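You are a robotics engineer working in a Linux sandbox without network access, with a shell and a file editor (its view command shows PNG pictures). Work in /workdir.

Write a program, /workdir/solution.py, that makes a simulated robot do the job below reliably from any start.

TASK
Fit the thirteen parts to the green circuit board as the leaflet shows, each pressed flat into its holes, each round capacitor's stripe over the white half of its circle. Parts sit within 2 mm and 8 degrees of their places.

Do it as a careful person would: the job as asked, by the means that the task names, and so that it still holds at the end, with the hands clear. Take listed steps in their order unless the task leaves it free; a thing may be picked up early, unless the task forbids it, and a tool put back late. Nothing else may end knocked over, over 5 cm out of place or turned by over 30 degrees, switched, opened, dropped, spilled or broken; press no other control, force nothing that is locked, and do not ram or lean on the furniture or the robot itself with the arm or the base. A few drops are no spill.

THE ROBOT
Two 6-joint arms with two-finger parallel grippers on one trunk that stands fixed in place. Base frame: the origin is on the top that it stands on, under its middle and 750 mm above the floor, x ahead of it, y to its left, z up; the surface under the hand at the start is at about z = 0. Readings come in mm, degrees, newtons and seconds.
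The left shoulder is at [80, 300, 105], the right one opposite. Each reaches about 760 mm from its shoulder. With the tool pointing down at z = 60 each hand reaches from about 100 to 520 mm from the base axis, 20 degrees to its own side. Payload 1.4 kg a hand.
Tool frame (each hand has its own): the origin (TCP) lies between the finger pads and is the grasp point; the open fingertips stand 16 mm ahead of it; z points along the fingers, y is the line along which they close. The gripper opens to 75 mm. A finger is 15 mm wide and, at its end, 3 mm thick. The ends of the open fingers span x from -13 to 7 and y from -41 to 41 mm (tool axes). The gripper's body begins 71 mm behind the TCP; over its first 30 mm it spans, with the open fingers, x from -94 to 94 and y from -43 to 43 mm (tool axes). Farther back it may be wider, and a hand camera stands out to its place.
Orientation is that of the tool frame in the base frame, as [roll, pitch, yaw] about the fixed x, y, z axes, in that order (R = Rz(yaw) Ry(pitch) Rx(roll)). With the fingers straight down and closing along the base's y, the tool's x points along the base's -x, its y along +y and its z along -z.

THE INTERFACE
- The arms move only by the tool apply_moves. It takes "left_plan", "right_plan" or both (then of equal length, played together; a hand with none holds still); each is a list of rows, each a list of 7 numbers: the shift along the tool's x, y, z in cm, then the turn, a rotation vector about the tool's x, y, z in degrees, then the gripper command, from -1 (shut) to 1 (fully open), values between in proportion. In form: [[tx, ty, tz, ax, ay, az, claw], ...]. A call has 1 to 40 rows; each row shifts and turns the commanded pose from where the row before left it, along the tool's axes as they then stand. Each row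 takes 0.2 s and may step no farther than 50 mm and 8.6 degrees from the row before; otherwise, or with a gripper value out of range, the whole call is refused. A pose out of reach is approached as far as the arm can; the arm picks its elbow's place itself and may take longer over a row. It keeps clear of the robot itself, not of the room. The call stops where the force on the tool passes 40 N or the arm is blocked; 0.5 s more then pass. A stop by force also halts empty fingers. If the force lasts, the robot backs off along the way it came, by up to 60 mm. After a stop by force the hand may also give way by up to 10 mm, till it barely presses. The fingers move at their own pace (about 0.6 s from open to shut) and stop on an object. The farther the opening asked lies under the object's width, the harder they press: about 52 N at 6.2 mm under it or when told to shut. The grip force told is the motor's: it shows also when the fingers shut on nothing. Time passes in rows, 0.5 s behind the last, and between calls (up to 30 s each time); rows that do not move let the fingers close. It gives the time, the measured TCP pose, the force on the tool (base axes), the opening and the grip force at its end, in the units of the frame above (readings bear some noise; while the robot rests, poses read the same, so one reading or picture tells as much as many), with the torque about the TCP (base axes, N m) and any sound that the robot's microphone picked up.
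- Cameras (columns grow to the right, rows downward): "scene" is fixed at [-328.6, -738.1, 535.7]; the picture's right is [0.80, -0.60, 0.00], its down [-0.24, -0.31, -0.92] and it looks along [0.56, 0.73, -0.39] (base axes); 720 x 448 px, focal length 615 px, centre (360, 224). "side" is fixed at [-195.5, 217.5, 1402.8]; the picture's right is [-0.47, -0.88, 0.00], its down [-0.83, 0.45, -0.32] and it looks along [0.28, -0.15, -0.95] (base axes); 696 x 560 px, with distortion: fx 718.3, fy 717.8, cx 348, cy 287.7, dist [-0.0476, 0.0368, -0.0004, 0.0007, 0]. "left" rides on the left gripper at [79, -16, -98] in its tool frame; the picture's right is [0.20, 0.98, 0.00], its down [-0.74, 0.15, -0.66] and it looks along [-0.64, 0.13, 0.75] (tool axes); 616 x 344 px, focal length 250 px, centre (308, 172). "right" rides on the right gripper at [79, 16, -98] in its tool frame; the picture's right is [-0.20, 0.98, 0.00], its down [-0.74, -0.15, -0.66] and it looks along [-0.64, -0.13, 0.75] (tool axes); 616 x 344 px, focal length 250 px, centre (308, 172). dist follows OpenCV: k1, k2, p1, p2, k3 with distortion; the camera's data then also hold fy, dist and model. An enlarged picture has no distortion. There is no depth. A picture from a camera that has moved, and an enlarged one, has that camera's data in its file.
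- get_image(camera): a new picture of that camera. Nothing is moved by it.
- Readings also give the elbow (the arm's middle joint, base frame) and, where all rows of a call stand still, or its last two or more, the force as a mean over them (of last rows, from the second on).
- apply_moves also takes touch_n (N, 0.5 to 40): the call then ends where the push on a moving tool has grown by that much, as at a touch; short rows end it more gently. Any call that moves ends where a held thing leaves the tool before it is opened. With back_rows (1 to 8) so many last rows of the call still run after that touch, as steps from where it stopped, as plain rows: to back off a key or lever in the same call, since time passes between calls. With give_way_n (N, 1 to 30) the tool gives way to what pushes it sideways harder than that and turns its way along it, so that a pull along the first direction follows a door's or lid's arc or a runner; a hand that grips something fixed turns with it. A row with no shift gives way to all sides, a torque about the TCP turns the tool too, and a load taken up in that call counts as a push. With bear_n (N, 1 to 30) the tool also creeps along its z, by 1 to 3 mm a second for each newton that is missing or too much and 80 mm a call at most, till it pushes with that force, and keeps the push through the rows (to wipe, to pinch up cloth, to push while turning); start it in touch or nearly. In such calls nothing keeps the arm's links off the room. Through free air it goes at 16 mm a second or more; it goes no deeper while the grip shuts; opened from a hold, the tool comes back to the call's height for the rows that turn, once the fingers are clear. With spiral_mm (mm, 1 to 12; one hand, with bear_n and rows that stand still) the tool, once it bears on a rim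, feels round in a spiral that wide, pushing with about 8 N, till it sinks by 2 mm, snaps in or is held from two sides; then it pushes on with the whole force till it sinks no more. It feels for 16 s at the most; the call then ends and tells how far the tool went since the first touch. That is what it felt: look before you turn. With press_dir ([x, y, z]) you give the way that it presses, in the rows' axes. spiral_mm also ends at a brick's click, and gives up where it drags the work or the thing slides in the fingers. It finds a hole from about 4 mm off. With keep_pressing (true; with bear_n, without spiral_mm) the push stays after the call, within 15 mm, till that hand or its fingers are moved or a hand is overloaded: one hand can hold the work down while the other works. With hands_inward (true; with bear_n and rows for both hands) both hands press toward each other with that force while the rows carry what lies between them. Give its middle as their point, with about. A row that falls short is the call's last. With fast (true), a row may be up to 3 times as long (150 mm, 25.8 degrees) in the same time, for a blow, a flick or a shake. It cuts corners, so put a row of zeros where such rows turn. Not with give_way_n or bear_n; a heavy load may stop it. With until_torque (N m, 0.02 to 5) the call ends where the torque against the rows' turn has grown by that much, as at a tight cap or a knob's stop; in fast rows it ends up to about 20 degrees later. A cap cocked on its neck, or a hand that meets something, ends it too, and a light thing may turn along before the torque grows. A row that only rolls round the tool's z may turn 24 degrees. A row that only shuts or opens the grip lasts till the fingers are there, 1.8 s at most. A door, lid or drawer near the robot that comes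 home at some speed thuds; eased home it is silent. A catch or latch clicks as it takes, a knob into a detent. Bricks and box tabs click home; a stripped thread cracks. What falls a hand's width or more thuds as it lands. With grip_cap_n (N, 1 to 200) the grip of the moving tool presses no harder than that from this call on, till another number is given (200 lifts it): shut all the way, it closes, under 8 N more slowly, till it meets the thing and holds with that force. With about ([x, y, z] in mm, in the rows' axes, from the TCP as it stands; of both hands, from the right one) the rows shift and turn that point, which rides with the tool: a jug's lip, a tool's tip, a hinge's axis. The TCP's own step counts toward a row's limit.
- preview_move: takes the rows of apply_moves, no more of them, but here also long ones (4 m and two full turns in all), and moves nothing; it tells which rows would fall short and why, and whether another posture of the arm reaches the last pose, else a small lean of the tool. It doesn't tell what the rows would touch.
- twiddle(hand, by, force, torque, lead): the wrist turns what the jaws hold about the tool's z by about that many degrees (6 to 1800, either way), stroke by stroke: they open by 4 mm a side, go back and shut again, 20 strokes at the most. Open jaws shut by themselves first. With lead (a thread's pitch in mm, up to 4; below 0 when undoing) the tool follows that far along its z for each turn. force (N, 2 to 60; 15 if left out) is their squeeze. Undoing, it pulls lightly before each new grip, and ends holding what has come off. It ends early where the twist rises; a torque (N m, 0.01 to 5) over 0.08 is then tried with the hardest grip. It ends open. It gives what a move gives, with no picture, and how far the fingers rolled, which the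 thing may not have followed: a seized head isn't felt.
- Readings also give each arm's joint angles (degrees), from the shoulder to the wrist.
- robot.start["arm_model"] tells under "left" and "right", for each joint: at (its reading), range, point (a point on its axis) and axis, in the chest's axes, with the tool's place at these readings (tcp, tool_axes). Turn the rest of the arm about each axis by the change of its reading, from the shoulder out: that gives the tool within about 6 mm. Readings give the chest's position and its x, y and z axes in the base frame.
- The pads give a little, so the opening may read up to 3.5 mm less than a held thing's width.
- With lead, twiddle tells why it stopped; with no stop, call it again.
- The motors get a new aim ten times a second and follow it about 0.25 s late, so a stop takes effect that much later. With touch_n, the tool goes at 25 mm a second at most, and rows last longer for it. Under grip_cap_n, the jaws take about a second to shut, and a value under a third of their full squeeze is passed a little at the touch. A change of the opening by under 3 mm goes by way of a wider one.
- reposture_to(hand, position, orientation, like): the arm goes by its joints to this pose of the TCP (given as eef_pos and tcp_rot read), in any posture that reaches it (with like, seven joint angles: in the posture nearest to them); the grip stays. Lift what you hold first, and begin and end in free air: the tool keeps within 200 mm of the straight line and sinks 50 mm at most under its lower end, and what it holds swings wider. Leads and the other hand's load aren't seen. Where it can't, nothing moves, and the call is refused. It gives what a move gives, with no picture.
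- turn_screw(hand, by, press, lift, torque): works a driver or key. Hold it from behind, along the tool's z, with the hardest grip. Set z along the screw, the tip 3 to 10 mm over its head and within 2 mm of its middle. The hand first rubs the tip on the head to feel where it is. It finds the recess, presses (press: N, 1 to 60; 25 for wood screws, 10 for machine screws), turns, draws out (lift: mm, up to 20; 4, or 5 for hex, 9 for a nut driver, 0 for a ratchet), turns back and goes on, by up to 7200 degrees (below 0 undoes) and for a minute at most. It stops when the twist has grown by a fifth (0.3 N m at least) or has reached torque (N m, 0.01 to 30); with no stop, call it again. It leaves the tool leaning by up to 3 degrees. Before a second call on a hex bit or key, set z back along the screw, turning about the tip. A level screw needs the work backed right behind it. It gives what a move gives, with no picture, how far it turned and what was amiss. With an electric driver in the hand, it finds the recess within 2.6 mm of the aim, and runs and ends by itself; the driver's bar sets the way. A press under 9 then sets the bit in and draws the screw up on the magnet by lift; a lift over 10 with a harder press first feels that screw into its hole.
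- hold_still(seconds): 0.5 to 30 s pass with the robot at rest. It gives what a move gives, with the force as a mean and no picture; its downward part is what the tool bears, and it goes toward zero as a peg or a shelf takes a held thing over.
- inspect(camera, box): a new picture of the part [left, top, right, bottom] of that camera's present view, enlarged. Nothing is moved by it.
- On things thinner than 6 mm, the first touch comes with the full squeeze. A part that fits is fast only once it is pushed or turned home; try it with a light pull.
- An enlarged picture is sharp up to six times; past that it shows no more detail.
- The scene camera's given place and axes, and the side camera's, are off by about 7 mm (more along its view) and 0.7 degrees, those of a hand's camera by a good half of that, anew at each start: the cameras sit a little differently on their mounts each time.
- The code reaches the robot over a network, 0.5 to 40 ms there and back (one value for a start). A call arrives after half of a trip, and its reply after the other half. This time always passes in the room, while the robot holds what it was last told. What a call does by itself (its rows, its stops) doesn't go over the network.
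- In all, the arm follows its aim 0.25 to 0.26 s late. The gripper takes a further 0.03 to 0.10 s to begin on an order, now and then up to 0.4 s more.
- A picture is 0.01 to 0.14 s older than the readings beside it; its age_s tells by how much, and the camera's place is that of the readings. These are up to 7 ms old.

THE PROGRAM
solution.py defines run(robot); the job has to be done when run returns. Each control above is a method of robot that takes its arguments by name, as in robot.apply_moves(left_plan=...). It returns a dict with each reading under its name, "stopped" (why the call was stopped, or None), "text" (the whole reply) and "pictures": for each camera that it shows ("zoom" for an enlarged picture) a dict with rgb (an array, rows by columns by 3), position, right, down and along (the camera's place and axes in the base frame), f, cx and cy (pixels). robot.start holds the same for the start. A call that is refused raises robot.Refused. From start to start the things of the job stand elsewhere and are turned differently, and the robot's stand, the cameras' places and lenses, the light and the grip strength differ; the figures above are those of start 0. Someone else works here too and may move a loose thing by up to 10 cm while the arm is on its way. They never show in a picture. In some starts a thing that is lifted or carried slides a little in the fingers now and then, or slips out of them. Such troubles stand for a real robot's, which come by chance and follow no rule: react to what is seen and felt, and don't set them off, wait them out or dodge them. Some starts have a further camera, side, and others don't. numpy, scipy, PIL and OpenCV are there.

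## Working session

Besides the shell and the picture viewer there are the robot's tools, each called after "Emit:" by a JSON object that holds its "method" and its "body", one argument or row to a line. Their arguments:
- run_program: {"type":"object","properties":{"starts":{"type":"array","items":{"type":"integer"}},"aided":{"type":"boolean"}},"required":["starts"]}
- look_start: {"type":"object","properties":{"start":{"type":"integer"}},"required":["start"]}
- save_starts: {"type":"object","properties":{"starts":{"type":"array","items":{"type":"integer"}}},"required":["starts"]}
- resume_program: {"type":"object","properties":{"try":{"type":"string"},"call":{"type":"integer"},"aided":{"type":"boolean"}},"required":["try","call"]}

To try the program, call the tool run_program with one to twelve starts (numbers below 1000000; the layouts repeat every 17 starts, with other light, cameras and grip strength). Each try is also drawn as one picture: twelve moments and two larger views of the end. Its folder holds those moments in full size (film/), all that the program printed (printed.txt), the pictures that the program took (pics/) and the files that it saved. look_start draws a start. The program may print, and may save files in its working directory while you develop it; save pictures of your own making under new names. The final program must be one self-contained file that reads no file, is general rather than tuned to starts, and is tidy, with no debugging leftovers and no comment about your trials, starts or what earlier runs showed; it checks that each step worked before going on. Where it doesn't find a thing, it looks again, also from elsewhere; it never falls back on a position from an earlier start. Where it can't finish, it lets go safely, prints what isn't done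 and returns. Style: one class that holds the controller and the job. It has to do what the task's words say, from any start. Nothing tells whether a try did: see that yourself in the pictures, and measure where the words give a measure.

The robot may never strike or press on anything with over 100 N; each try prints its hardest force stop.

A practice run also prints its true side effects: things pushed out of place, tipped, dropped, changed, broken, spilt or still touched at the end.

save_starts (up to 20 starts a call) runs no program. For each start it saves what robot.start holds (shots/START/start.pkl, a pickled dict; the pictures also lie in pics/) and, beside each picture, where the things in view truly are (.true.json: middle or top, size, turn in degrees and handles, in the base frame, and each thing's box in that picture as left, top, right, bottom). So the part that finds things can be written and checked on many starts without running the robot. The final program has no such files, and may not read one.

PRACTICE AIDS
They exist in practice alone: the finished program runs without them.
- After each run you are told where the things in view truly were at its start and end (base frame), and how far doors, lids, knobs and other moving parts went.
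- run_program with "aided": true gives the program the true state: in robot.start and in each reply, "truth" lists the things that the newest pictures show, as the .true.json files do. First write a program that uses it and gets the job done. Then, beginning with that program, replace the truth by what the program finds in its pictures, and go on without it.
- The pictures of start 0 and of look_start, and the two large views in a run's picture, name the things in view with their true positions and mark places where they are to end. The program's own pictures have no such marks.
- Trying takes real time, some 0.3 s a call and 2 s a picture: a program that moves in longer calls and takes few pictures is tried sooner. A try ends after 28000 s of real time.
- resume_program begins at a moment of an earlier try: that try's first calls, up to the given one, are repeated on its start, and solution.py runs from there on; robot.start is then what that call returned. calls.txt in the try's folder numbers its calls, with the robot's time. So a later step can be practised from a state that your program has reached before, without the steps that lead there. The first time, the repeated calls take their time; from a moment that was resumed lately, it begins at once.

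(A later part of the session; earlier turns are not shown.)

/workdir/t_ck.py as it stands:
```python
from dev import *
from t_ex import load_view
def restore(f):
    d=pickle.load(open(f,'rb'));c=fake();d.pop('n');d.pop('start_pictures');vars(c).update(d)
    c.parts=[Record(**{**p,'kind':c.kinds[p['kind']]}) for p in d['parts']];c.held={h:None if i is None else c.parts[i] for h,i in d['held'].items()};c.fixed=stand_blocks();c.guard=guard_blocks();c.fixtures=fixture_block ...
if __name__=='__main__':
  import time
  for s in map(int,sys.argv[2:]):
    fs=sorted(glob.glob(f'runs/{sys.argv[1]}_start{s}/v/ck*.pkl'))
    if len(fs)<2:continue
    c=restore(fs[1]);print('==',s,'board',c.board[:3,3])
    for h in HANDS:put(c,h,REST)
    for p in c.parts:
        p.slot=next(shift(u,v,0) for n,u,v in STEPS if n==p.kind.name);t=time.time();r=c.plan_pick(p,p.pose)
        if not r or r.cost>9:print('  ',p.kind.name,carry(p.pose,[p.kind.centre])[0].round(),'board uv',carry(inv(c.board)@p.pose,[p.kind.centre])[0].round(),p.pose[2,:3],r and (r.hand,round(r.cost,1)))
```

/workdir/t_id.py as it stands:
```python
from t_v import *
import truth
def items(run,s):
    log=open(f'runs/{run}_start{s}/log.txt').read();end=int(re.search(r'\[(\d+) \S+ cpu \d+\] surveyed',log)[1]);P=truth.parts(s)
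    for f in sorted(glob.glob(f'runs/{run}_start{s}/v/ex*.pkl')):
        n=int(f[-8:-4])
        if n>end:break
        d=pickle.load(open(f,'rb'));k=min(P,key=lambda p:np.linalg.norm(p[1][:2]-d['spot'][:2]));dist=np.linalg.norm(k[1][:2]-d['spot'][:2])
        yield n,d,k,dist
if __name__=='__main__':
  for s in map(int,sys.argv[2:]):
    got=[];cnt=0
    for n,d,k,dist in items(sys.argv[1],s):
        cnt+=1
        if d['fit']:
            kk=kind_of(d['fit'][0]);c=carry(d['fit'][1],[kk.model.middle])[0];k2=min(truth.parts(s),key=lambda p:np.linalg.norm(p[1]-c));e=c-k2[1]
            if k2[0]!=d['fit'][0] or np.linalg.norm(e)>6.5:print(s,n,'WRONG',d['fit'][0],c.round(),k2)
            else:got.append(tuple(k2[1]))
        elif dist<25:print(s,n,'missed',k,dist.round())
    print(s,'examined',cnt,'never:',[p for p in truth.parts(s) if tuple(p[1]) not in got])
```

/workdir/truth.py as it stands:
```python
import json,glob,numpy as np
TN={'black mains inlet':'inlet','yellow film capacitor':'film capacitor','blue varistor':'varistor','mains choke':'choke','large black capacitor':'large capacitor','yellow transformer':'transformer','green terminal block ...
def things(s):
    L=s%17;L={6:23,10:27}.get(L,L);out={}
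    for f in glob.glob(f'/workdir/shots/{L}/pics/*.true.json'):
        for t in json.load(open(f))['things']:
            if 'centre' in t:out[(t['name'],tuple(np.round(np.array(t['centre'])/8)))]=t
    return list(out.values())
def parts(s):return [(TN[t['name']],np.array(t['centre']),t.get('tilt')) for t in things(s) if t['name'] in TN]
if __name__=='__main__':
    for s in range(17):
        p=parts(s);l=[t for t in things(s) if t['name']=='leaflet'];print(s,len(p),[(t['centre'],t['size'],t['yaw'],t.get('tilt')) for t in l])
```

```bash
cd /workdir && cat t_m2.py; grep examine runs/025_start39/log.txt | tail -22 | cut -c1-170; export OMP_NUM_THREADS=1; python3 t_m2.py 025 39 356 395; cat src/o_survey.py
```

```text
from dev import *
def moves(run,s):
    f=open(f'runs/{run}_start{s}/moves.pkl','rb');out=[]
    while True:
        try:out.append(pickle.load(f))
        except EOFError:return out
if __name__=='__main__':
    for m in moves(sys.argv[1],sys.argv[2]):
        if int(sys.argv[3])<=m['n']<=int(sys.argv[4]):print(m['n'],m['hand'],len(m['commands']),'cmd',m['commands'][-1],'trail',m['q']-m['commands'][-1],'other',m['other'],'w %.1f %.1f'%(m['width'],m['other_width']))
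[285 309s cpu 26] examine [ 267. -258.    0.] small capacitor [ 259. -251.    7.] up [-0.03 -1.    0.  ] sup 0.70 col 0.54 score 152 lead 56.4
[292 316s cpu 27] examine [ 336. -315.    0.] nothing 2
[298 322s cpu 28] examine [ 186. -147.    0.] nothing 2
[306 332s cpu 30] examine [192. 342.   0.] nothing 2
[312 339s cpu 32] examine [210. 279.   0.] nothing 2
[318 345s cpu 33] examine [195. 495.   0.] nothing 2
[325 352s cpu 34] examine [369. 336.   0.] nothing 2
[331 358s cpu 36] examine [375. 492.   0.] nothing 2
[337 368s cpu 38] examine [186.   6.   0.] film capacitor [197.   0.   3.] up [0.99 0.13 0.11] sup 0.52 col 0.20 score 32 lead 20.3
[345 381s cpu 39] examine [ 354. -156.    0.] nothing 2
[351 389s cpu 41] examine [369.   3.   0.] nothing 2
[358 403s cpu 43] examine [ 432. -426.    0.] nothing 2
[364 410s cpu 44] examine [ 432. -393.    0.] nothing 2
[370 418s cpu 46] examine [ 435. -330.    0.] nothing 2
[376 425s cpu 47] examine [ 435. -360.    0.] nothing 2
[387 440s cpu 49] examine [ 474. -321.    0.] nothing 2
[398 450s cpu 50] examine [ 351. -375.    0.] nothing 2
[404 457s cpu 51] examine [ 369. -303.    0.] nothing 2
[412 468s cpu 52] examine [285. 771.   0.] nothing 2
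[443 526s cpu 56] examine [137.  24.   7.] coil [139.  19.   7.] up [ 0.98 -0.19 -0.01] sup 0.65 col 0.85 score 132 lead 20.5
[551 663s cpu 63] examine [223. 572.   6.] silver heat sink [225. 575.   7.] up [-0.01  1.   -0.01] sup 0.54 col 0.10 score 180 lead 18.1
[574 695s cpu 65] examine [112.  10.   7.] silver heat sink [112.  15.   8.] up [0.03 1.   0.  ] sup 0.56 col 0.12 score 192 lead 30.9
357 right 29 cmd [-19.08  14.22  96.    45.83  83.29  65.34] trail [ 0.23 -1.1   0.65 -0.74  1.4  -1.42] other [-55.43  -3.84  96.42  75.94  93.01   2.52] w 75.0 75.0
360 right 10 cmd [-22.16  17.51  98.64  67.29  79.18  87.21] trail [-1.35 -3.04 -1.42 -3.52  1.82 -0.38] other [-55.45  -3.89  96.49  75.93  93.03   2.6 ] w 75.0 75.0
363 right 10 cmd [-39.63  26.33  95.05  81.04  48.5  107.84] trail [ 0.99 -1.81 -0.14 -3.01 -4.   -2.12] other [-55.47  -3.89  96.47  75.95  93.03   2.58] w 75.0 75.0
366 right 12 cmd [-10.27  10.41 103.38  63.61  89.79  93.37] trail [-2.12 -0.95 -1.79 -0.54  3.64  2.41] other [-55.49  -3.94  96.56  75.9   93.02   2.56] w 75.0 75.0
369 right 15 cmd [-15.68   4.9  106.24  46.65  71.77   3.68] trail [ 0.5   1.39 -0.94  1.16  1.3   1.18] other [-55.52  -3.9   96.54  75.98  93.03   2.63] w 75.0 75.0
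372 right 5 cmd [-17.02  13.51  97.44  55.04  85.38  14.34] trail [ 0.45 -1.24  1.26 -1.08 -1.74 -0.98] other [-55.53  -3.93  96.57  75.98  93.03   2.62] w 75.0 75.0
375 right 18 cmd [  3.08 -12.59 142.16  -2.94 119.66 105.99] trail [ 0.42 -2.04  0.95 20.09  0.99 -3.08] other [-55.57  -3.99  96.67  75.94  93.02   2.58] w 73.5 75.0
379 right 9 cmd [-15.    -9.33 150.36 -28.14  66.51  74.79] trail [ 4.54 -8.71 -5.06 39.18 31.28  3.72] other [-55.56  -3.99  96.71  75.89  92.9    2.49] w 75.0 75.0
380 right 3 cmd [  3.08 -12.59 142.16  -2.94 119.66 105.99] trail [ 0.24 -2.69  3.28 16.22  0.54 -3.63] other [-55.56  -3.99  96.71  75.89  92.9    2.49] w 73.5 75.0
383 right 32 cmd [ 22.33  27.53  88.66  74.17 107.08 -70.79] trail [-0.32 -1.08  0.99 -0.71  1.03  1.16] other [-55.56  -3.99  96.71  75.89  92.9    2.49] w 75.0 75.0
386 right 6 cmd [ 12.07   1.92 114.33  49.55  96.65 -87.3 ] trail [ 0.67  1.35 -0.78  0.8   1.18  0.96] other [-55.56  -3.99  96.71  75.89  92.9    2.49] w 75.0 75.0
390 right 5 cmd [ -0.43   8.96 110.94  59.95 107.73 -91.86] trail [ 8.66 -5.45  2.5  -8.05 -8.47  3.8 ] other [-55.53  -3.99  96.72  75.88  92.89   2.42] w 75.0 75.0
391 right 1 cmd [ 12.07   1.92 114.33  49.55  96.65 -87.3 ] trail [-0.35  1.37 -0.91  1.42  1.18 -0.63] other [-55.53  -3.99  96.72  75.88  92.89   2.42] w 75.0 75.0
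394 right 7 cmd [ 18.45  18.18 106.18  68.03 124.64 -74.41] trail [ 2.14 -1.92 -0.32 -5.62 -5.6  -2.75] other [-55.53  -3.99  96.72  75.88  92.89   2.42] w 75.0 75.0

    # ------------------------------------------------------------ finding the parts

    def scan(self, spots, count):
        """Whole pictures from above that between them show each of some spots from several places."""
        for hand in HANDS:
            self.rest(hand)
        hands, postures, eyes, worth = [], [], [], []
        for hand in (hand for hand in HANDS if not self.held[hand]):
            self.width[hand] = OPEN
            q, places = (np.concatenate(a) for a in zip(*(self.viewpoints(hand, [spot], 230, 380, (60, 90), 300)
                                                          for spot in self.rng.choice(spots, 40))))
            rays = spots - places[:, None]
            steep = ramp(-unit(rays)[..., 2], 0.6, 0.9) * ramp(np.linalg.norm(rays, axis=-1), 600, 350)
            hands += [hand] * len(q)
            postures += list(q)
            eyes += list(places)
            worth += list(steep * self.shown(hand, self.tool_at(hand, q), spots, 6))
        need, fresh, chosen, views = np.ones(len(spots)), np.ones(len(eyes)), [], []
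        for _ in range(min(count, len(eyes))):
            k = np.argmax(fresh * (worth @ need))
            need *= 1 - 0.6 * worth[k]
            fresh *= ramp(np.linalg.norm(eyes - eyes[k], axis=1), 10, 130)
            chosen.append(k)
        for hand in HANDS:
            for _ in self.tour(hand, [postures[k] for k in chosen if hands[k] == hand]):
                views.append(self.look(hand))
                views[-1].arms = np.r_[self.body(hand)[:LINKS - 2], self.body(OTHER[hand])]
        return views

    def two_views(self, spot, span, hands=HANDS):
        """Close views of a spot from two sides, by the hand that gets there best."""
        for near, far in ((140, 230), (200, 340), (280, 480)):
            for hand in sorted(hands, key=lambda hand: (abs(spot[1] - SIDE[hand] * BASE_Y) - 120 * self.is_out(hand))):
                if self.held[hand]:
                    continue
                self.rest(OTHER[hand])
                self.width[hand] = OPEN
                q, eyes = self.viewpoints(hand, corners(16, 16, 10) + spot, near, far, (42, 85), 5000)
                outlooks, views = unit(eyes - spot), []
                cost = -4 * self.unblocked(spot, eyes) - 1.5 * outlooks[:, 2]
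                for _ in range(4 if len(q) > 10 else 0):
                    k = np.argmin(cost + np.abs(q - self.true_joints(hand)).max(1) / 80)
                    apart = np.degrees(np.arccos(np.clip(outlooks @ outlooks[k], -1, 1)))
                    try:
                        self.travel(hand, q[k])
                    except NoWay:
                        cost += 3 * ramp(apart, 25, 10)
                        continue
                    views.append(self.look(hand, spot, span))
                    views[-1].doubt = 0.8
                    if len(views) == 2:
                        return views
                    cost += 5 * ramp(apart, 45, 0)
        return []

    def unblocked(self, spot, eyes):
        """The share of the sight lines to a spot's surroundings that no obstacle crosses, for each eye."""
        ends = corners(9, 9, 0.0)[::2] + spot
        lines = ends[:, None] + unit(eyes[:, None] - ends)[:, :, None] * np.array([8, 16, 25, 36, 50, 75, 110.0])[:, None]
        blocks = [b for b in self.blocks() if gaps(np.r_[spot, 0.0][None], [b]) > 1]
        return (gaps(np.concatenate([lines, 0 * lines[..., :1]], -1), blocks, 5.0) > 0).mean(1)

    def screen(self, view, without=None, fixtures=False):
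        """Tell a view of the parts, and maybe the fixtures, that may hide things in it."""
        others = [p for p in self.parts if p is not without and p.block and distance(p.pose, view.camera) < 260]
        view.screens = view.screens + [(p.pose, p.kind.model.body) for p in others]
        view.screens += [block_screen(b, 2.5) for b in self.fixtures[:3] if fixtures]
        return view

    def examine(self, spot, kinds, doubt=6.0):
        """Look closely at a spot; the best fit of one of some kinds of part there, or None."""
        floor = floor_heights(self.fixtures, spot)
        centre = np.r_[spot[:2], floor + 10]
        half = max(kind.model.radius for kind in kinds) + 2.5 * doubt
        views = self.two_views(centre, 2 * half)
        if not views:
            return None
        maps = [cue_maps(self.screen(view, fixtures=True), centre, half) for view in views]
        trials = [(*rough_poses(kind, maps, centre, floor, self.rng, doubt, 4000), kind) for kind in kinds]
        fits = []
        for poses, _, kind in sorted(trials, key=lambda trial: -trial[1][0])[:3]:
            fit = find_pose(kind, views, maps, poses)
            if fit:
                fit.kind, fit.quality = kind, fit.support + 0.2 * fit.colour
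                fits.append(fit)
        return best_fit(fit for fit in fits if fit.quality > 0.55 and fit.length > 3 * fit.kind.model.radius)

    def lacking(self, quality=0.0):
        """The kinds of which not all parts are found, by fits of some quality."""
        found = [part.kind.name for part in self.parts if part.quality > quality]
        return [kind for name, kind in self.kinds.items() if found.count(name) < [step[0] for step in STEPS].count(name)]

    def take_in(self, fit):
        """Note a part that was found. Of too many of one kind, the loose one that fits worst is dropped."""
        part = Record(kind=fit.kind, quality=fit.quality, slot=None, grip=None, fitted=False, sure=True)
        self.lay(part, fit.pose)
        self.oddments = [b for b in self.oddments if not covered(b, fit.pose[:3, 3], 10)]
        wanted = any(kind is fit.kind for kind in self.lacking())
        self.parts.append(part)
        if not wanted:
            self.forget(min((p for p in self.loose() if p.kind is fit.kind), key=lambda p: p.quality))

    def loose(self):
        return [part for part in self.parts if not part.fitted and not self.holder(part)]

    def forget(self, part):
        self.parts = [other for other in self.parts if other is not part]

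    def survey(self, around=None):
        """Look for the parts that are lacking, all over the bench or round a place."""
        cells = bench_cells(self.board)
        spots = cells[15:190:13, 40:-35:13].reshape(-1, 3)
        if around is not None:
            spots = spots[np.argsort(np.linalg.norm(spots - around, axis=1))[:50]]
        chart = chart_bench(self.scan(spots, 16 if around is None else 5), cells, self.fixtures + self.fixed[1:])
        if around is None:
            self.walls = back_blocks(chart)
        for part in self.loose():
            if chart.odd[footprint(part.kind, part.pose, cells, 0)].mean() < 0.25:
                self.forget(part)
        tried = np.zeros(chart.odd.shape, bool)
        place = self.board[:3, 3] if around is None else around
        unlikely = ramp(np.linalg.norm(cells - place, axis=-1), *((470, 520) if around is None else (110, 200)))
        for _ in range(32 if around is None else 6):
            for part in self.loose():
                chart.small &= ~footprint(part.kind, part.pose, cells, 6)
            depth = blob_depths(chart)
            merit = np.minimum(depth, 8) + 0.15 * depth - 6 * unlikely
            merit[tried | (depth < 5) | (cells[..., 0] > 515)] = -np.inf
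            near = 1 - np.linalg.norm(cells - self.tool(max(HANDS, key=self.is_out))[:3, 3], axis=-1) / 120
            k = np.unravel_index(np.argmax(merit + near * (merit > 8)), merit.shape)
            if merit[k] < (2 if self.lacking() else 7) or not self.lacking(0.68):
                break
            fit = self.examine(cells[k], self.kinds.values())
            if fit:
                self.take_in(fit)
            tried |= np.linalg.norm(cells - cells[k], axis=-1) < (9 if fit else 12 + depth[k])
        if around is None:
            self.walls = back_blocks(chart)
            self.oddments = [b for b in blob_blocks(chart) if not any(covered(b, part.pose[:3, 3]) for part in self.parts)]

    def comb_board(self, around, radius):
        """Look for lacking parts on the board and its holder, where the map of the bench tells nothing."""
        spots = carry(self.board, [(u, v, 0) for u in np.linspace(-100, 100, 6) for v in (-40, 0, 40)])
        apart = np.linalg.norm((spots - around)[:, :2], axis=1)
        for spot in spots[np.argsort(apart)[:(apart < radius).sum()]]:
            fit = self.lacking() and self.examine(spot, self.lacking(), 12.0)
            if fit:
                self.take_in(fit)
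```

```bash
cd /workdir && export OMP_NUM_THREADS=1; cat t_sv3.py; cat src/j_bench.py; python3 t_sv3.py 025 39; ls runs/025_start39/v | head -50; grep examine runs/025_start39/log.txt | head -14 | cut -c1-170
```

```text
from t_ck import *
import truth
def scan_of(run,s,k=0):
    d=f'runs/{run}_start{s}';c=restore(sorted(glob.glob(d+'/v/ck*.pkl'))[0]);return c,[load_view(x) for x in pickle.load(open(sorted(glob.glob(d+'/v/sc*.pkl'))[k],'rb'))]
def draw(m,blocks,S=1.7,pts=()):
    im=np.dstack([m.odd*(1-m.pale),m.odd*~m.small,m.odd])*255*np.where(m.large,.5,1)[...,None];im=cv2.resize(im[::-1,::-1].astype(np.uint8),None,fx=S,fy=S)
    px=lambda p:(((m.cells[-1,-1,:2]-p[:,:2])/CELL+.5)*S)[:,::-1].round().astype(np.int32)
    for b in blocks:
        cv2.polylines(im,[px(carry(b.pose,np.c_[rectangle(*b.half[:2]),np.full(4,-b.half[2])]))],True,(0,255,0) if b.half[2]>100 else (255,128,0),1)
    for n,p,_ in pts:cv2.circle(im,tuple(px(p[None])[0].tolist()),int(9*S),(0,0,255) if 'silver' in n else (0,160,160),1)
    return im
if __name__=='__main__':
  ims=[]
  for s in map(int,sys.argv[2:]):
    c,vs=scan_of(sys.argv[1],s)
    cells=bench_cells(c.board);m=chart_bench(vs,cells,c.fixtures+c.fixed[1:]);w=back_blocks(m)
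    ims.append(draw(m,w+blob_blocks(m),pts=truth.parts(s)))
  mont(ims,'tmp/a.png',2)


# ---------------------------------------------------------------- a map of the bench

CELL = 3.0


def floor_heights(fixtures, spots):
    """The height of what lies under some spots."""
    return np.max([2 * b.half[2] * covered(b, spots) for b in fixtures], axis=0)


def fixture_blocks(board):
    """The two foam plates beside the board, its holder, and the four tabs that fix that to the bench."""
    base = board @ shift(0, 0, -board[2, 3])
    plates = [block(base @ shift(u, 0, 0), 83, 94, (0, 14)) for u in (-245, 245)]
    tabs = [block(base @ shift(u, v, 0), 13, 7, (0, 2.5)) for u, v in rectangle(109, 70)]
    return plates + [block(base, 123.5, 63.5, (0, board[2, 3]))] + tabs


def bench_cells(board):
    """The middles of the map's cells: rows along x, columns along y."""
    x, y = np.meshgrid(np.arange(-45, 560, CELL), board[1, 3] + np.arange(-600, 600, CELL), indexing="ij")
    return np.dstack([x, y, 0 * x])


def covered(b, points, margin=0.0):
    """Which points lie over or under a block that stands upright."""
    return (np.abs((points - b.pose[:3, 3]) @ b.pose[:3, :2]) < b.half[:2] + margin).all(-1)


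def block_screen(b, shrink=0.0):
    half = b.half - shrink
    points = lathe([(half[0], -half[2]), (half[0], half[2])], sides=10) if b.round else corners(*half)
    return b.pose, bundle([faces_of(points)])


def sight_weights(view, cells, screens):
    """The pixels at which a view shows the cells, and how much it counts for each."""
    pixels, depth = project(view, cells)
    eye = view.camera[:3, 3]
    rays, arms = cells - eye, view.arms[:, :3] - eye
    weight = ramp(-unit(rays)[..., 2], 0.35, 0.85) * ramp(np.linalg.norm(rays, axis=-1), 800, 350)
    shown = in_picture(view, pixels, 3) & (depth > 40) & (weight > 0)
    along = unit(rays[shown]) @ arms.T
    shown[shown] = ((along < 0) | ((arms ** 2).sum(1) - along ** 2 > view.arms[:, 3] ** 2)).all(1)
    for grow, some in ((3.0, view.screens), (0.5, screens)):
        for frame, pack in some:
            back = inv(frame)
            shown[shown] = ~hidden(pack, carry(back, cells[shown]), carry(back, [eye])[0], grow)
    return pixels, weight * shown


def chart_bench(views, cells, fixtures):
    """For each cell: how surely something lies on the bench or the plate there, how pale that is, and whether it was seen."""
    on_plate = covered(fixtures[0], cells) | covered(fixtures[1], cells)
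    points = cells + UP * (3 + 14 * on_plate[..., None])
    screens = [block_screen(b) for b in fixtures]
    odd, pale, total = np.zeros((3, *on_plate.shape))
    for view in views:
        pixels, weight = sight_weights(view, points, screens)
        slopes = np.sqrt(sum((cv2.Sobel(tones(view), cv2.CV_32F, *d, scale=0.125) ** 2).sum(-1) for d in ((1, 0), (0, 1))))
        rough, shade = sample(cv2.blur(slopes, (3, 3)), pixels), sample(tones(view), pixels)
        light, tint = shade[..., 0], shade[..., 1:] / shade[..., :1]
        for floor in (on_plate, ~on_plate):
            usual = floor & (weight > 0) & (cells[..., 0] < 380) & (rough < 0.02)
            if usual.sum() > 150:
                change, level = tint - np.median(tint[usual], axis=0), light / np.median(light[usual])
                cream = ramp(level, 1.05, 1.15) * ramp(change[..., 1], 0.015, 0.035) * ramp(change[..., 1], 0.14, 0.1)
                signs = ramp(np.linalg.norm(change, axis=-1), 0.04, 0.08), ramp(rough / light, 0.02, 0.04), ramp(level, 0.72, 0.6)
                odd += weight * floor * np.maximum.reduce([*signs, cream])
                pale += weight * floor * cream
                total += weight * floor
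    odd = cv2.GaussianBlur((odd + 0.02) / (total + 0.02), (0, 0), 0.7)
    seen = total > 0.03
    core = (cv2.blur(ramp(odd, 0.4, 0.7) * (seen | (cells[..., 0] > 385)), (21, 21)) > 0.96).astype(np.uint8)
    large, fringe = (cv2.dilate(core, np.ones((size, size))) > 0 for size in (21, 25))
    _, patches, sizes, _ = cv2.connectedComponentsWithStats((odd <= 0.5).astype(np.uint8), connectivity=4)
    solid = (odd > 0.5) | (sizes[patches, cv2.CC_STAT_AREA] < 170)
    return Record(cells=cells, odd=odd, pale=pale / (total + 0.02), large=large, fringe=fringe, small=solid & seen & ~fringe)


def wall_block(x, y, leaning):
    """What stands on the bench from x on: a card that leans back, or low things."""
    return block(shift(x, 0, 0) @ turn(0, 18 * leaning, 0), (0, 300), y, (0, 300 if leaning else 85))


def back_blocks(chart):
    """Blocks over the large things at the back of the bench, with the ragged bits that hang on to them."""
    x, y = chart.cells[:, 0, 0], chart.cells[0, :, 1]
    ragged = (blob_depths(chart) > 2) & ((x > 410) & (x < 520))[:, None]
    _, patches = cv2.connectedComponents(cv2.dilate((ragged | chart.fringe).astype(np.uint8), np.ones((5, 5))))
    ragged &= np.isin(patches, patches[chart.large]) & (cv2.dilate(chart.large.astype(np.uint8), np.ones((1, 61))) > 0)
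    taken = (chart.large | ragged | (x > 540)[:, None]) & (x > 360)[:, None]
    front = np.argmax(taken, axis=0)
    behind = np.minimum(front + np.arange(2, 10)[:, None], len(x) - 1)
    leaning = cv2.blur(np.take_along_axis(chart.pale, behind, 0), (15, 1)).mean(0) > 0.25
    leaning = cv2.morphologyEx(leaning[None].astype(np.uint8), cv2.MORPH_CLOSE, np.ones((1, 41)))[0] > 0
    blocks, first = [], 0
    for k in range(1, len(y) + 1):
        if k == len(y) or leaning[k] != leaning[first] or np.ptp(front[first:k + 1]) > 2 + (k - first < 10) * 12:
            ends = y[first] - (CELL if first else 1000), y[k - 1] + (CELL if k < len(y) else 1000)
            blocks.append(wall_block(x[front[first:k].min()] + CELL, ends, leaning[first]))
            first = k
    return blocks


def blob_depths(chart):
    """How deep each cell lies inside a small thing."""
    return CELL * (cv2.distanceTransform(chart.small.astype(np.uint8), cv2.DIST_L2, 5) - 0.5)


def blob_blocks(chart):
    """Blocks over the small things on a chart."""
    blocks = []
    cores = (blob_depths(chart) > 8) & (chart.cells[..., 0] < 510)
    for outline in cv2.findContours(cores.astype(np.uint8), cv2.RETR_EXTERNAL, cv2.CHAIN_APPROX_SIMPLE)[0]:
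        middle, sides, angle = cv2.minAreaRect(outline[:, 0, ::-1])
        frame = shift(chart.cells[0, 0] + CELL * np.r_[middle, 0]) @ turn(0, 0, angle)
        blocks.append(block(frame, *(CELL * np.array(sides) / 2 + 7), (0, 30)))
    return blocks


def footprint(kind, P, cells, margin):
    """Which cells lie under a part, or within a margin of that."""
    outline = (carry(P, np.r_[kind.body, kind.tips])[:, :2] - cells[0, 0, :2]) / CELL
    mask = np.zeros(cells.shape[:2], np.uint8)
    cv2.fillConvexPoly(mask, cv2.convexHull(np.round(outline[:, ::-1]).astype(np.int32)), 1)
    return cv2.dilate(mask, np.ones((3, 3)), iterations=round(margin / CELL)) > 0
0425.pkl
0430.pkl
0448.pkl
0455.pkl
0458.pkl
0461.pkl
0463.pkl
0470.pkl
0477.pkl
0485.pkl
0487.pkl
0522.pkl
0554.pkl
0561.pkl
0579.pkl
0584.pkl
0587.pkl
0590.pkl
0592.pkl
0601.pkl
0605.pkl
0607.pkl
0616.pkl
0622.pkl
0624.pkl
ck0141.pkl
ck0412.pkl
ck0419.pkl
ck0430.pkl
ck0437.pkl
ck0443.pkl
ck0455.pkl
ck0470.pkl
ck0480.pkl
ck0505.pkl
ck0514.pkl
ck0515.pkl
ck0516.pkl
ck0519.pkl
ck0526.pkl
ck0529.pkl
ck0532.pkl
ck0533.pkl
ck0534.pkl
ck0544.pkl
ck0551.pkl
ck0561.pkl
ck0567.pkl
ck0574.pkl
ck0584.pkl
[201 215s cpu 11] examine [ 387. -153.    0.] nothing 2
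[207 222s cpu 12] examine [ 207. -168.    0.] coil [ 206. -171.    8.] up [ 0.93 -0.36 -0.  ] sup 0.72 col 0.80 score 148 lead 86.0
[213 228s cpu 13] examine [ 153. -162.    0.] terminal [ 152. -162.    6.] up [-1. -0.  0.] sup 0.70 col 0.94 score 160 lead 58.5
[221 239s cpu 14] examine [138. 192.   0.] transformer [137. 195.  20.] up [-0. -0.  1.] sup 0.62 col 0.81 score 421 lead 93.7
[227 245s cpu 15] examine [198. 204.   0.] choke [199. 205.  14.] up [0. 0. 1.] sup 0.55 col 0.75 score 216 lead 238.5
[234 253s cpu 17] examine [291. 324.   0.] film capacitor [295. 323.   4.] up [-1.    0.02  0.01] sup 0.66 col 0.93 score 211 lead 27.8
[240 259s cpu 18] examine [204. 537.   0.] silver heat sink [205. 540.   6.] up [-0.    1.   -0.01] sup 0.51 col 0.19 score 178 lead 9.5
[246 265s cpu 19] examine [345. 474.   0.] inlet [344. 473.  19.] up [ 0. -0.  1.] sup 0.68 col 0.34 score 196 lead 32.8
[252 272s cpu 20] examine [117. 396.   0.] large capacitor [118. 395.  19.] up [-0.   -0.01  1.  ] sup 0.71 col 0.21 score 225 lead 33.2
[258 279s cpu 21] examine [171. 264.   0.] varistor [174. 261.   5.] up [ 1.  0. -0.] sup 0.73 col 0.92 score 185 lead 41.2
[265 286s cpu 23] examine [219.  33.   0.] small capacitor [221.  33.   4.] up [-0.81 -0.58 -0.02] sup 0.60 col 0.48 score 120 lead 67.8
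[271 292s cpu 23] examine [120.  87.   0.] small capacitor [122.  86.   7.] up [-0.05 -1.    0.01] sup 0.63 col 0.60 score 137 lead 36.1
[279 303s cpu 25] examine [ 312. -309.    0.] nothing 2
[285 309s cpu 26] examine [ 267. -258.    0.] small capacitor [ 259. -251.    7.] up [-0.03 -1.    0.  ] sup 0.70 col 0.54 score 152 lead 56.4
```

View /workdir/tmp/a.png

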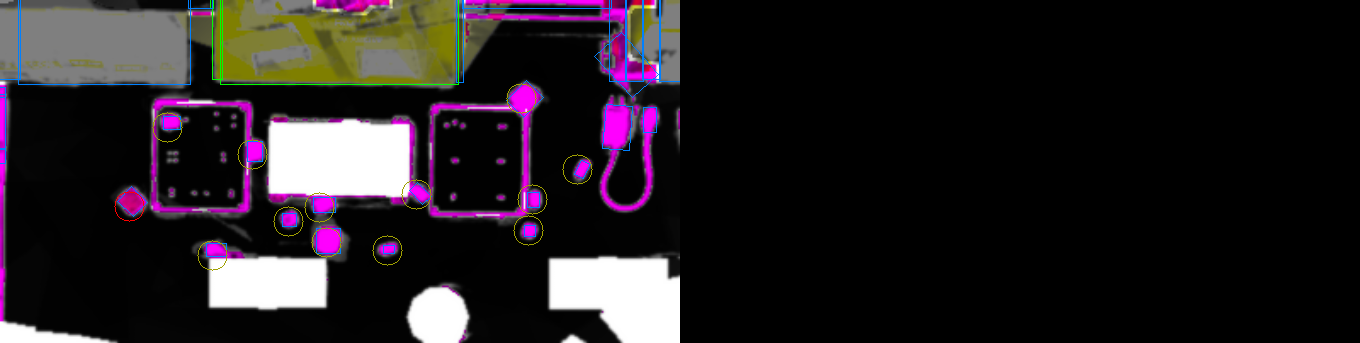

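```bash
cd /workdir && cat t_e2.py; cat t_ck.py; cat truth.py; cat src/e_search.py; ls runs/025_start39/pics | head -5; ls runs/025_start39/pics | wc -l
```

```text
from t_id import *
from t_ck import restore
import time
def load_ex(run,s,n):
    d=pickle.load(open(f'runs/{run}_start{s}/v/ex{n:04d}.pkl','rb'));d['views']=[load_view(x) for x in d['views']];return d
def all_fits(d,names=None,doubt=6.,top=3):
    kinds=[kind_of(k) for k in (names or d['kinds'])];floor=d['floor'];centre=np.r_[d['spot'][:2],floor+10];views=d['views'];rng=np.random.default_rng(0)
    half=max(k.model.radius for k in kinds)+2.5*doubt;maps=[cue_maps(v,centre,half) for v in views]
    trials=sorted([(*rough_poses(k,maps,centre,floor,rng,doubt,4000),k) for k in kinds],key=lambda t:-t[1][0])
    return [(k,sc[0],find_pose(k,views,maps,p)) for p,sc,k in trials[:top]]
if __name__=='__main__':
  ims=[]
  for a in sys.argv[2:]:
    s,n=map(int,a.split(':'));d=load_ex(sys.argv[1],s,n);r=all_fits(d)
    print(a,[(k.name,round(sc),f and (round(f.support,2),round(f.colour,2),round(f.score),round(f.length))) for k,sc,f in r])
    k,sc,f=max([x for x in r if x[2]],key=lambda x:x[2].score)
    for v,sl in zip(d['views'],f.slides):
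        im=overlay(k.model,f.pose,v,sl,S=230,pad=1.5,draw=False);cv2.putText(im,a,(3,14),0,.45,(0,255,255),1);ims.append(im)
    ims.append(overlay(k.model,f.pose,v,sl,S=230,pad=1.5))
  mont(ims,'tmp/a.png',6)
from dev import *
from t_ex import load_view
def restore(f):
    d=pickle.load(open(f,'rb'));c=fake();d.pop('n');d.pop('start_pictures');vars(c).update(d)
    c.parts=[Record(**{**p,'kind':c.kinds[p['kind']]}) for p in d['parts']];c.held={h:None if i is None else c.parts[i] for h,i in d['held'].items()};c.fixed=stand_blocks();c.guard=guard_blocks();c.fixtures=fixture_blocks(c.board);return c
if __name__=='__main__':
  import time
  for s in map(int,sys.argv[2:]):
    fs=sorted(glob.glob(f'runs/{sys.argv[1]}_start{s}/v/ck*.pkl'))
    if len(fs)<2:continue
    c=restore(fs[1]);print('==',s,'board',c.board[:3,3])
    for h in HANDS:put(c,h,REST)
    for p in c.parts:
        p.slot=next(shift(u,v,0) for n,u,v in STEPS if n==p.kind.name);t=time.time();r=c.plan_pick(p,p.pose)
        if not r or r.cost>9:print('  ',p.kind.name,carry(p.pose,[p.kind.centre])[0].round(),'board uv',carry(inv(c.board)@p.pose,[p.kind.centre])[0].round(),p.pose[2,:3],r and (r.hand,round(r.cost,1)))
import json,glob,numpy as np
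TN={'black mains inlet':'inlet','yellow film capacitor':'film capacitor','blue varistor':'varistor','mains choke':'choke','large black capacitor':'large capacitor','yellow transformer':'transformer','green terminal block':'terminal','copper rod coil':'coil','small green capacitor':'small capacitor','silver heat sink':'silver heat sink','black heat sink':'black heat sink'}
def things(s):
    L=s%17;L={6:23,10:27}.get(L,L);out={}
    for f in glob.glob(f'/workdir/shots/{L}/pics/*.true.json'):
        for t in json.load(open(f))['things']:
            if 'centre' in t:out[(t['name'],tuple(np.round(np.array(t['centre'])/8)))]=t
    return list(out.values())
def parts(s):return [(TN[t['name']],np.array(t['centre']),t.get('tilt')) for t in things(s) if t['name'] in TN]
if __name__=='__main__':
    for s in range(17):
        p=parts(s);l=[t for t in things(s) if t['name']=='leaflet'];print(s,len(p),[(t['centre'],t['size'],t['yaw'],t.get('tilt')) for t in l])


# ---------------------------------------------------------------- searching for a model's pose

def ramp(x, low, high):
    return np.clip((x - low) / (high - low), 0, 1)


def grey_tint(rgb):
    """The tint that a camera gives to grey things."""
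    pixels = rgb[::4, ::4].reshape(-1, 3) + 3.0
    tints = pixels / pixels.mean(1, keepdims=True)
    return np.median(tints[np.ptp(tints, axis=1) < 0.35], axis=0)


def paint_odds(rgb, white, level):
    """For each paint, how much each pixel's colour speaks for it, from -1 to 1.

    white is the bench's tint in this camera, level its brightness in this picture.
    """
    hue, tint, value = cv2.split(cv2.cvtColor((rgb.astype(np.float32) + 3) / white.astype(np.float32), cv2.COLOR_RGB2HSV))
    bright = value / level

    def coloured(middle, half, least, full):
        return ramp(np.abs(wrap(hue - middle)), half + 10, half) * ramp(tint, least, full)

    grey = ramp(tint, 0.42, 0.25)
    glare = ramp(rgb.min(-1), 200, 235)
    odds = {"dark": grey * (1.7 * ramp(bright, 0.9, 0.4) + 0.3) - 1,
            "metal": grey * (1 + 0.3 * ramp(bright, 1.1, 1.4)) - 1,
            "light": grey * (0.4 + 0.6 * ramp(bright, 0.4, 0.8) + 0.6 * ramp(bright, 1.0, 1.4)) - 1,
            "yellow": np.maximum(2 * coloured(52, 14, 0.1, 0.3), 1.2 * glare) - 1,
            "blue": 2 * coloured(208, 12, 0.2, 0.4) - 1,
            "green": 2 * coloured(132, 25, 0.12, 0.3) - 1,
            "cream": np.maximum(2 * coloured(50, 16, 0.1, 0.22), glare) - 1,
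            "copper": 2 * coloured(20, 12, 0.2, 0.4) - 1,
            "red": 2 * coloured(358, 10, 0.3, 0.5) - 1}
    return np.stack([odds[name] for name in PAINTS], -1).astype(np.float32)


def close_up(view, centre, half, grain=0.25):
    """A square cut from a view, aimed at a point and so many mm to the pixel there."""
    eye = view.camera[:3, 3]
    along = unit(centre - eye)
    right = unit(np.cross(view.camera[:3, 1], along))
    size = 2 * int(half / grain)
    cut = Record(camera=pose(np.stack([right, np.cross(along, right), along], 1), eye),
                 f=np.linalg.norm(centre - eye) / grain, centre=np.full(2, size / 2 - 0.5))
    lens = [np.array([[v.f, 0, v.centre[0]], [0, v.f, v.centre[1]], [0, 0, 1]]) for v in (view, cut)]
    warp = lens[0] @ view.camera[:3, :3].T @ cut.camera[:3, :3] @ np.linalg.inv(lens[1])
    flags = cv2.INTER_LINEAR | cv2.WARP_INVERSE_MAP
    cut.rgb, cut.tones = (cv2.warpPerspective(a, warp, (size, size), flags=flags, borderMode=cv2.BORDER_REPLICATE)
                          for a in (view.rgb, tones(view)))
    steps = np.linspace(-half, half, 48)
    grid = centre + (steps[:, None, None] * cut.camera[:3, 1] + steps[:, None] * right).reshape(-1, 3)
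    valid = (in_picture(view, project(view, grid)[0]) & unscreened(view, grid)).reshape(48, 48).astype(np.uint8)
    cut.valid = cv2.resize(cv2.erode(valid, np.ones((3, 3))), (size, size), interpolation=cv2.INTER_NEAREST).astype(np.float32)
    return cut


def cue_maps(view, centre, half):
    """Coarse maps of edge directions and of paints around a point."""
    cut = close_up(view, centre, half)
    gx, gy = (cv2.Sobel(cut.tones, cv2.CV_32F, *d, scale=0.25) for d in ((1, 0), (0, 1)))
    field = np.dstack([(gx * gx - gy * gy).sum(-1), 2 * (gx * gy).sum(-1)])
    field *= (cut.valid / (np.linalg.norm(field, axis=-1) + 2 * EDGE_STEP ** 2))[..., None]
    size = (len(field) // 2,) * 2
    field, rgb, valid = (cv2.resize(a, size, interpolation=cv2.INTER_AREA) for a in (field, cut.rgb, cut.valid))
    value = (rgb / view.white).max(-1)
    grey = (valid > 0.5) & ((rgb / view.white).min(-1) > 0.8 * value)
    level = np.percentile(value[grey], 65) if grey.sum() > 50 else np.median(value)
    paints = paint_odds(rgb, view.white, level) * valid[..., None]
    lines = []
    for blur in (3.2, 1.6):
        spread = cv2.GaussianBlur(field, (0, 0), blur) * (1.7 * blur)
        spread /= np.maximum(np.linalg.norm(spread, axis=-1, keepdims=True), 1)
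        lines.append(np.dstack([spread, valid]))
    return Record(camera=cut.camera, f=cut.f / 2, centre=np.full(2, size[0] / 2 - 0.5), size=size[0], lines=lines,
                  paints=paints, soft_paints=cv2.blur(paints, (5, 5)))


def spiral_directions(count):
    k = np.arange(count) + 0.5
    z, a = 1 - 2 * k / count, k * np.pi * (3 - 5 ** 0.5)
    return np.c_[np.sqrt(1 - z * z) * np.cos(a), np.sqrt(1 - z * z) * np.sin(a), z]


OUTLOOKS = spiral_directions(140).astype(np.float32)
PAINT_WORTH = 0.12


def sketches(model):
    """For each way to look at a model, a few points that stand for its edges and faces."""
    if model.sketches is None:
        def spread(weight, count):
            return np.searchsorted(np.cumsum(weight), (np.arange(count) + 0.5) * weight.sum() / count)

        rows = []
        for outlook in OUTLOOKS:
            points, along, weight = seen_edges(model, model.middle + 170 * outlook)
            spots, area, paint = seen_spots(model, model.middle + 170 * outlook)
            e, s = spread(weight, 48), spread(area, 32)
            rows.append((np.r_[points[e] - model.middle, spots[s] - model.middle, along[e]].T, weight.sum(), area.sum(), paint[s]))
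        columns = [np.array(c) for c in zip(*rows)]
        model.sketches = Record(points=columns[0].astype(np.float32), length=columns[1], area=columns[2], paint=columns[3])
    return model.sketches


def rough_scores(model, turns, middles, maps, level):
    """How well many poses of a model, given by their turns and middles, fit the coarse maps."""
    sketch = sketches(model)
    total = np.zeros(len(turns))
    for m in maps:
        R = (m.camera[:3, :3].T @ turns).astype(np.float32)
        t = ((middles - m.camera[:3, 3]) @ m.camera[:3, :3]).astype(np.float32)
        outlook = np.argmin(np.einsum("ni,nij->nj", t, R) @ OUTLOOKS.T, axis=1)
        local = R @ sketch.points[outlook]
        points = local[:, :, :80] + t[:, :, None]
        pixels = np.clip(points[:, :2] * (np.float32(m.f) / points[:, 2:]) + np.float32(m.size / 2), 0, m.size - 1).astype(np.int32)
        index = pixels[:, 1] * m.size + pixels[:, 0]
        dx, dy = local[:, 0, 80:], local[:, 1, 80:]
        line = m.lines[level].reshape(-1, 3).take(index[:, :48], axis=0)
        fit = (line[..., 0] * (dy * dy - dx * dx) - 2 * line[..., 1] * dx * dy) / (dx * dx + dy * dy + 1e-3) - 0.25 * line[..., 2]
        paint = m.soft_paints.ravel().take(index[:, 48:] * len(PAINTS) + sketch.paint[outlook])
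        total += fit.mean(1) * sketch.length[outlook] + PAINT_WORTH * paint.mean(1) * sketch.area[outlook]
    return total


def climb(model, turns, middles, maps, rng, keep=6, swing=12.0):
    """Improve the best of many trial poses by random steps; gives the best few that differ, and their scores."""
    scores = rough_scores(model, turns, middles, maps, 0)
    for count, level, size in ((40, 0, 1.0), (30, 0, 0.7), (20, 1, 0.45), (12, 1, 0.3), (keep, 1, 0.0)):
        order, chosen = np.argsort(-scores)[:400], []
        while len(order) and len(chosen) < count:
            k = order[0]
            chosen.append(k)
            near = angle_between(turns[order], turns[k]) < 1.2 * swing
            order = order[~(near & (np.linalg.norm(middles[order] - middles[k], axis=1) < 4))]
        turns, middles, scores = turns[chosen], middles[chosen], scores[chosen]
        if size:
            steps = rng.normal(size=(len(chosen), 28, 6)) * size * rng.uniform(0.2, 1, (len(chosen), 28, 1))
            steps[:, 0] = 0
            turns = (rot(steps[..., 3:] * swing) @ turns[:, None]).reshape(-1, 3, 3)
            middles = (steps[..., :3] * 3 + middles[:, None]).reshape(-1, 3)
            scores = rough_scores(model, turns, middles, maps, level)
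    return pose(turns, middles - turns @ model.middle), scores


def best_slide(model, T, view, cues, doubt):
    """The sideways shift at which a model fits a view's coarse maps best."""
    steps = np.linspace(-3, 3, 21) * doubt
    grid = np.stack(np.meshgrid(steps, steps), -1).reshape(-1, 2)
    middles = carry(T, [model.middle]) + grid @ view.camera[:3, :2].T
    scores = rough_scores(model, np.tile(T[:3, :3], (len(grid), 1, 1)), middles, [cues], 1)
    return grid[np.argmax(scores - 1.5 * ((grid / doubt) ** 2).sum(1))]


def paint_score(model, fit, maps):
    """The colours' evidence for a fitted pose, and the area that it rests on."""
    total = seen = 0.0
    for m, slide in zip(maps, fit.slides):
        spots, area, paint = seen_spots(model, carry(inv(fit.pose), [m.camera[:3, 3]])[0])
        pixels = project(m, carry(fit.pose, spots) + m.camera[:3, :2] @ slide)[0]
        x, y = np.clip(np.round(pixels), 0, m.size - 1).astype(int).T
        total += m.paints[y, x, paint] @ (area * np.where(paint == PAINTS.index("red"), 4, 1))
        seen += m.lines[0][y, x, 2] @ area
    return total, max(seen, 1.0)


def polish(model, T, views, maps, stages, prior=None, slides=None):
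    if slides is None:
        slides = np.array([best_slide(model, T, view, cues, view.doubt) for view, cues in zip(views, maps)])
    fit = refine(model, T, views, stages, prior, slides)
    if fit:
        total, seen = paint_score(model, fit, maps)
        fit.colour, fit.score = total / seen, fit.evidence + PAINT_WORTH * total
    return fit


def best_fit(fits):
    return max(filter(None, fits), key=lambda fit: fit.score, default=None)


def settle_twins(kind, fit, views, maps):
    """Try the poses in which a part's body looks alike, and keep the best; its lead tells how clear that is."""
    model = kind.model
    poses = fit.pose @ kind.twins
    if kind.round:
        scores = rough_scores(model, poses[:, :3, :3], carry(poses, [model.middle])[:, 0], maps, 1).reshape(2, -1)
        peaks = (scores >= np.roll(scores, 1, 1)) & (scores >= np.roll(scores, -1, 1))
        poses = poses.reshape(2, -1, 4, 4)[np.arange(2)[:, None], np.argsort(np.where(peaks, -scores, 1e9))[:, :3]].reshape(-1, 4, 4)
    fits = [fit] + [polish(model, T, views, maps, WIDE[2:] + FINE[:1], slides=fit.slides) for T in poses]
    best = best_fit(fits)
    rival = best_fit(f for f in fits if f and angle_between(f.pose, best.pose @ kind.symmetries).min() > 25)
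    lead = best.score - (rival.score if rival else 0)
    best = polish(model, best.pose, views, maps, FINE, slides=best.slides)
    if best:
        best.lead = lead
    return best


def rough_poses(kind, maps, centre, floor, rng, doubt=4.0, count=2400):
    """Likely poses of a part that lies about a point, most of them at rest on a floor of that height."""
    rests = kind.rests[rng.integers(len(kind.rests), size=count)]
    middles = centre + doubt * rng.normal(size=(count, 3))
    middles[:, 2] = floor + carry(rests, [kind.model.middle])[:, 0, 2]
    turns = axis_rot(2, rng.uniform(0, 360, count)) @ rests[:, :3, :3]
    askew = count // 3
    turns[:askew] = rot(22 * rng.normal(size=(askew, 3))) @ turns[:askew]
    middles[:askew, 2] += rng.uniform(0, 10, askew)
    return climb(kind.model, turns, middles, maps, rng)


def find_pose(kind, views, maps, poses):
    fit = best_fit(polish(kind.model, T, views, maps, WIDE[1:] + FINE[:1]) for T in poses)
    return fit and settle_twins(kind, fit, views, maps)


def settle_roll(kind, fit, views, maps):
    """Try a round part's fit at every roll about its axis, and keep the best."""
    covariance = doubts(fit.pose, (0.5, 0.5, 0.5), (2, 2, 15))
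    poses = fit.pose @ pose(axis_rot(2, np.arange(0, 360 / len(kind.symmetries), 15)))
    return best_fit(polish(kind.model, T, views, maps, FINE[:1] + FINE, belief(T, covariance), fit.slides) for T in poses)


def convincing(fit, least=0.44):
    """Whether a fit shows a part that was expected there."""
    return bool(fit) and fit.support + 0.2 * max(fit.colour, 0) > least


def follow_part(kind, view, P, covariance, search):
    """The best fit of a part in one view, near a pose P that is known with a covariance."""
    model, prior = kind.model, belief(P, covariance)
    maps = [cue_maps(view, carry(P, [model.middle])[0], model.radius + search + 3)]
    slid = shift(view.camera[:3, :2] @ best_slide(model, P, view, maps[0], search / 3)) @ P
    starts = ((P, FINE[:1] + FINE), (P, WIDE + FINE), (slid, WIDE[1:] + FINE))
    fits = [polish(model, T, [view], maps, stages, prior, np.zeros((1, 2))) for T, stages in starts]
    for fit in filter(None, fits):
        change = np.r_[(carry(fit.pose, [model.middle]) - carry(P, [model.middle]))[0], rotvec(fit.pose @ inv(P))]
        fit.score -= 0.5 * change @ prior[1] @ change
    return best_fit(fits)
000_left.json
000_left.png
000_right.json
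000_right.png
000_scene.json
330
```

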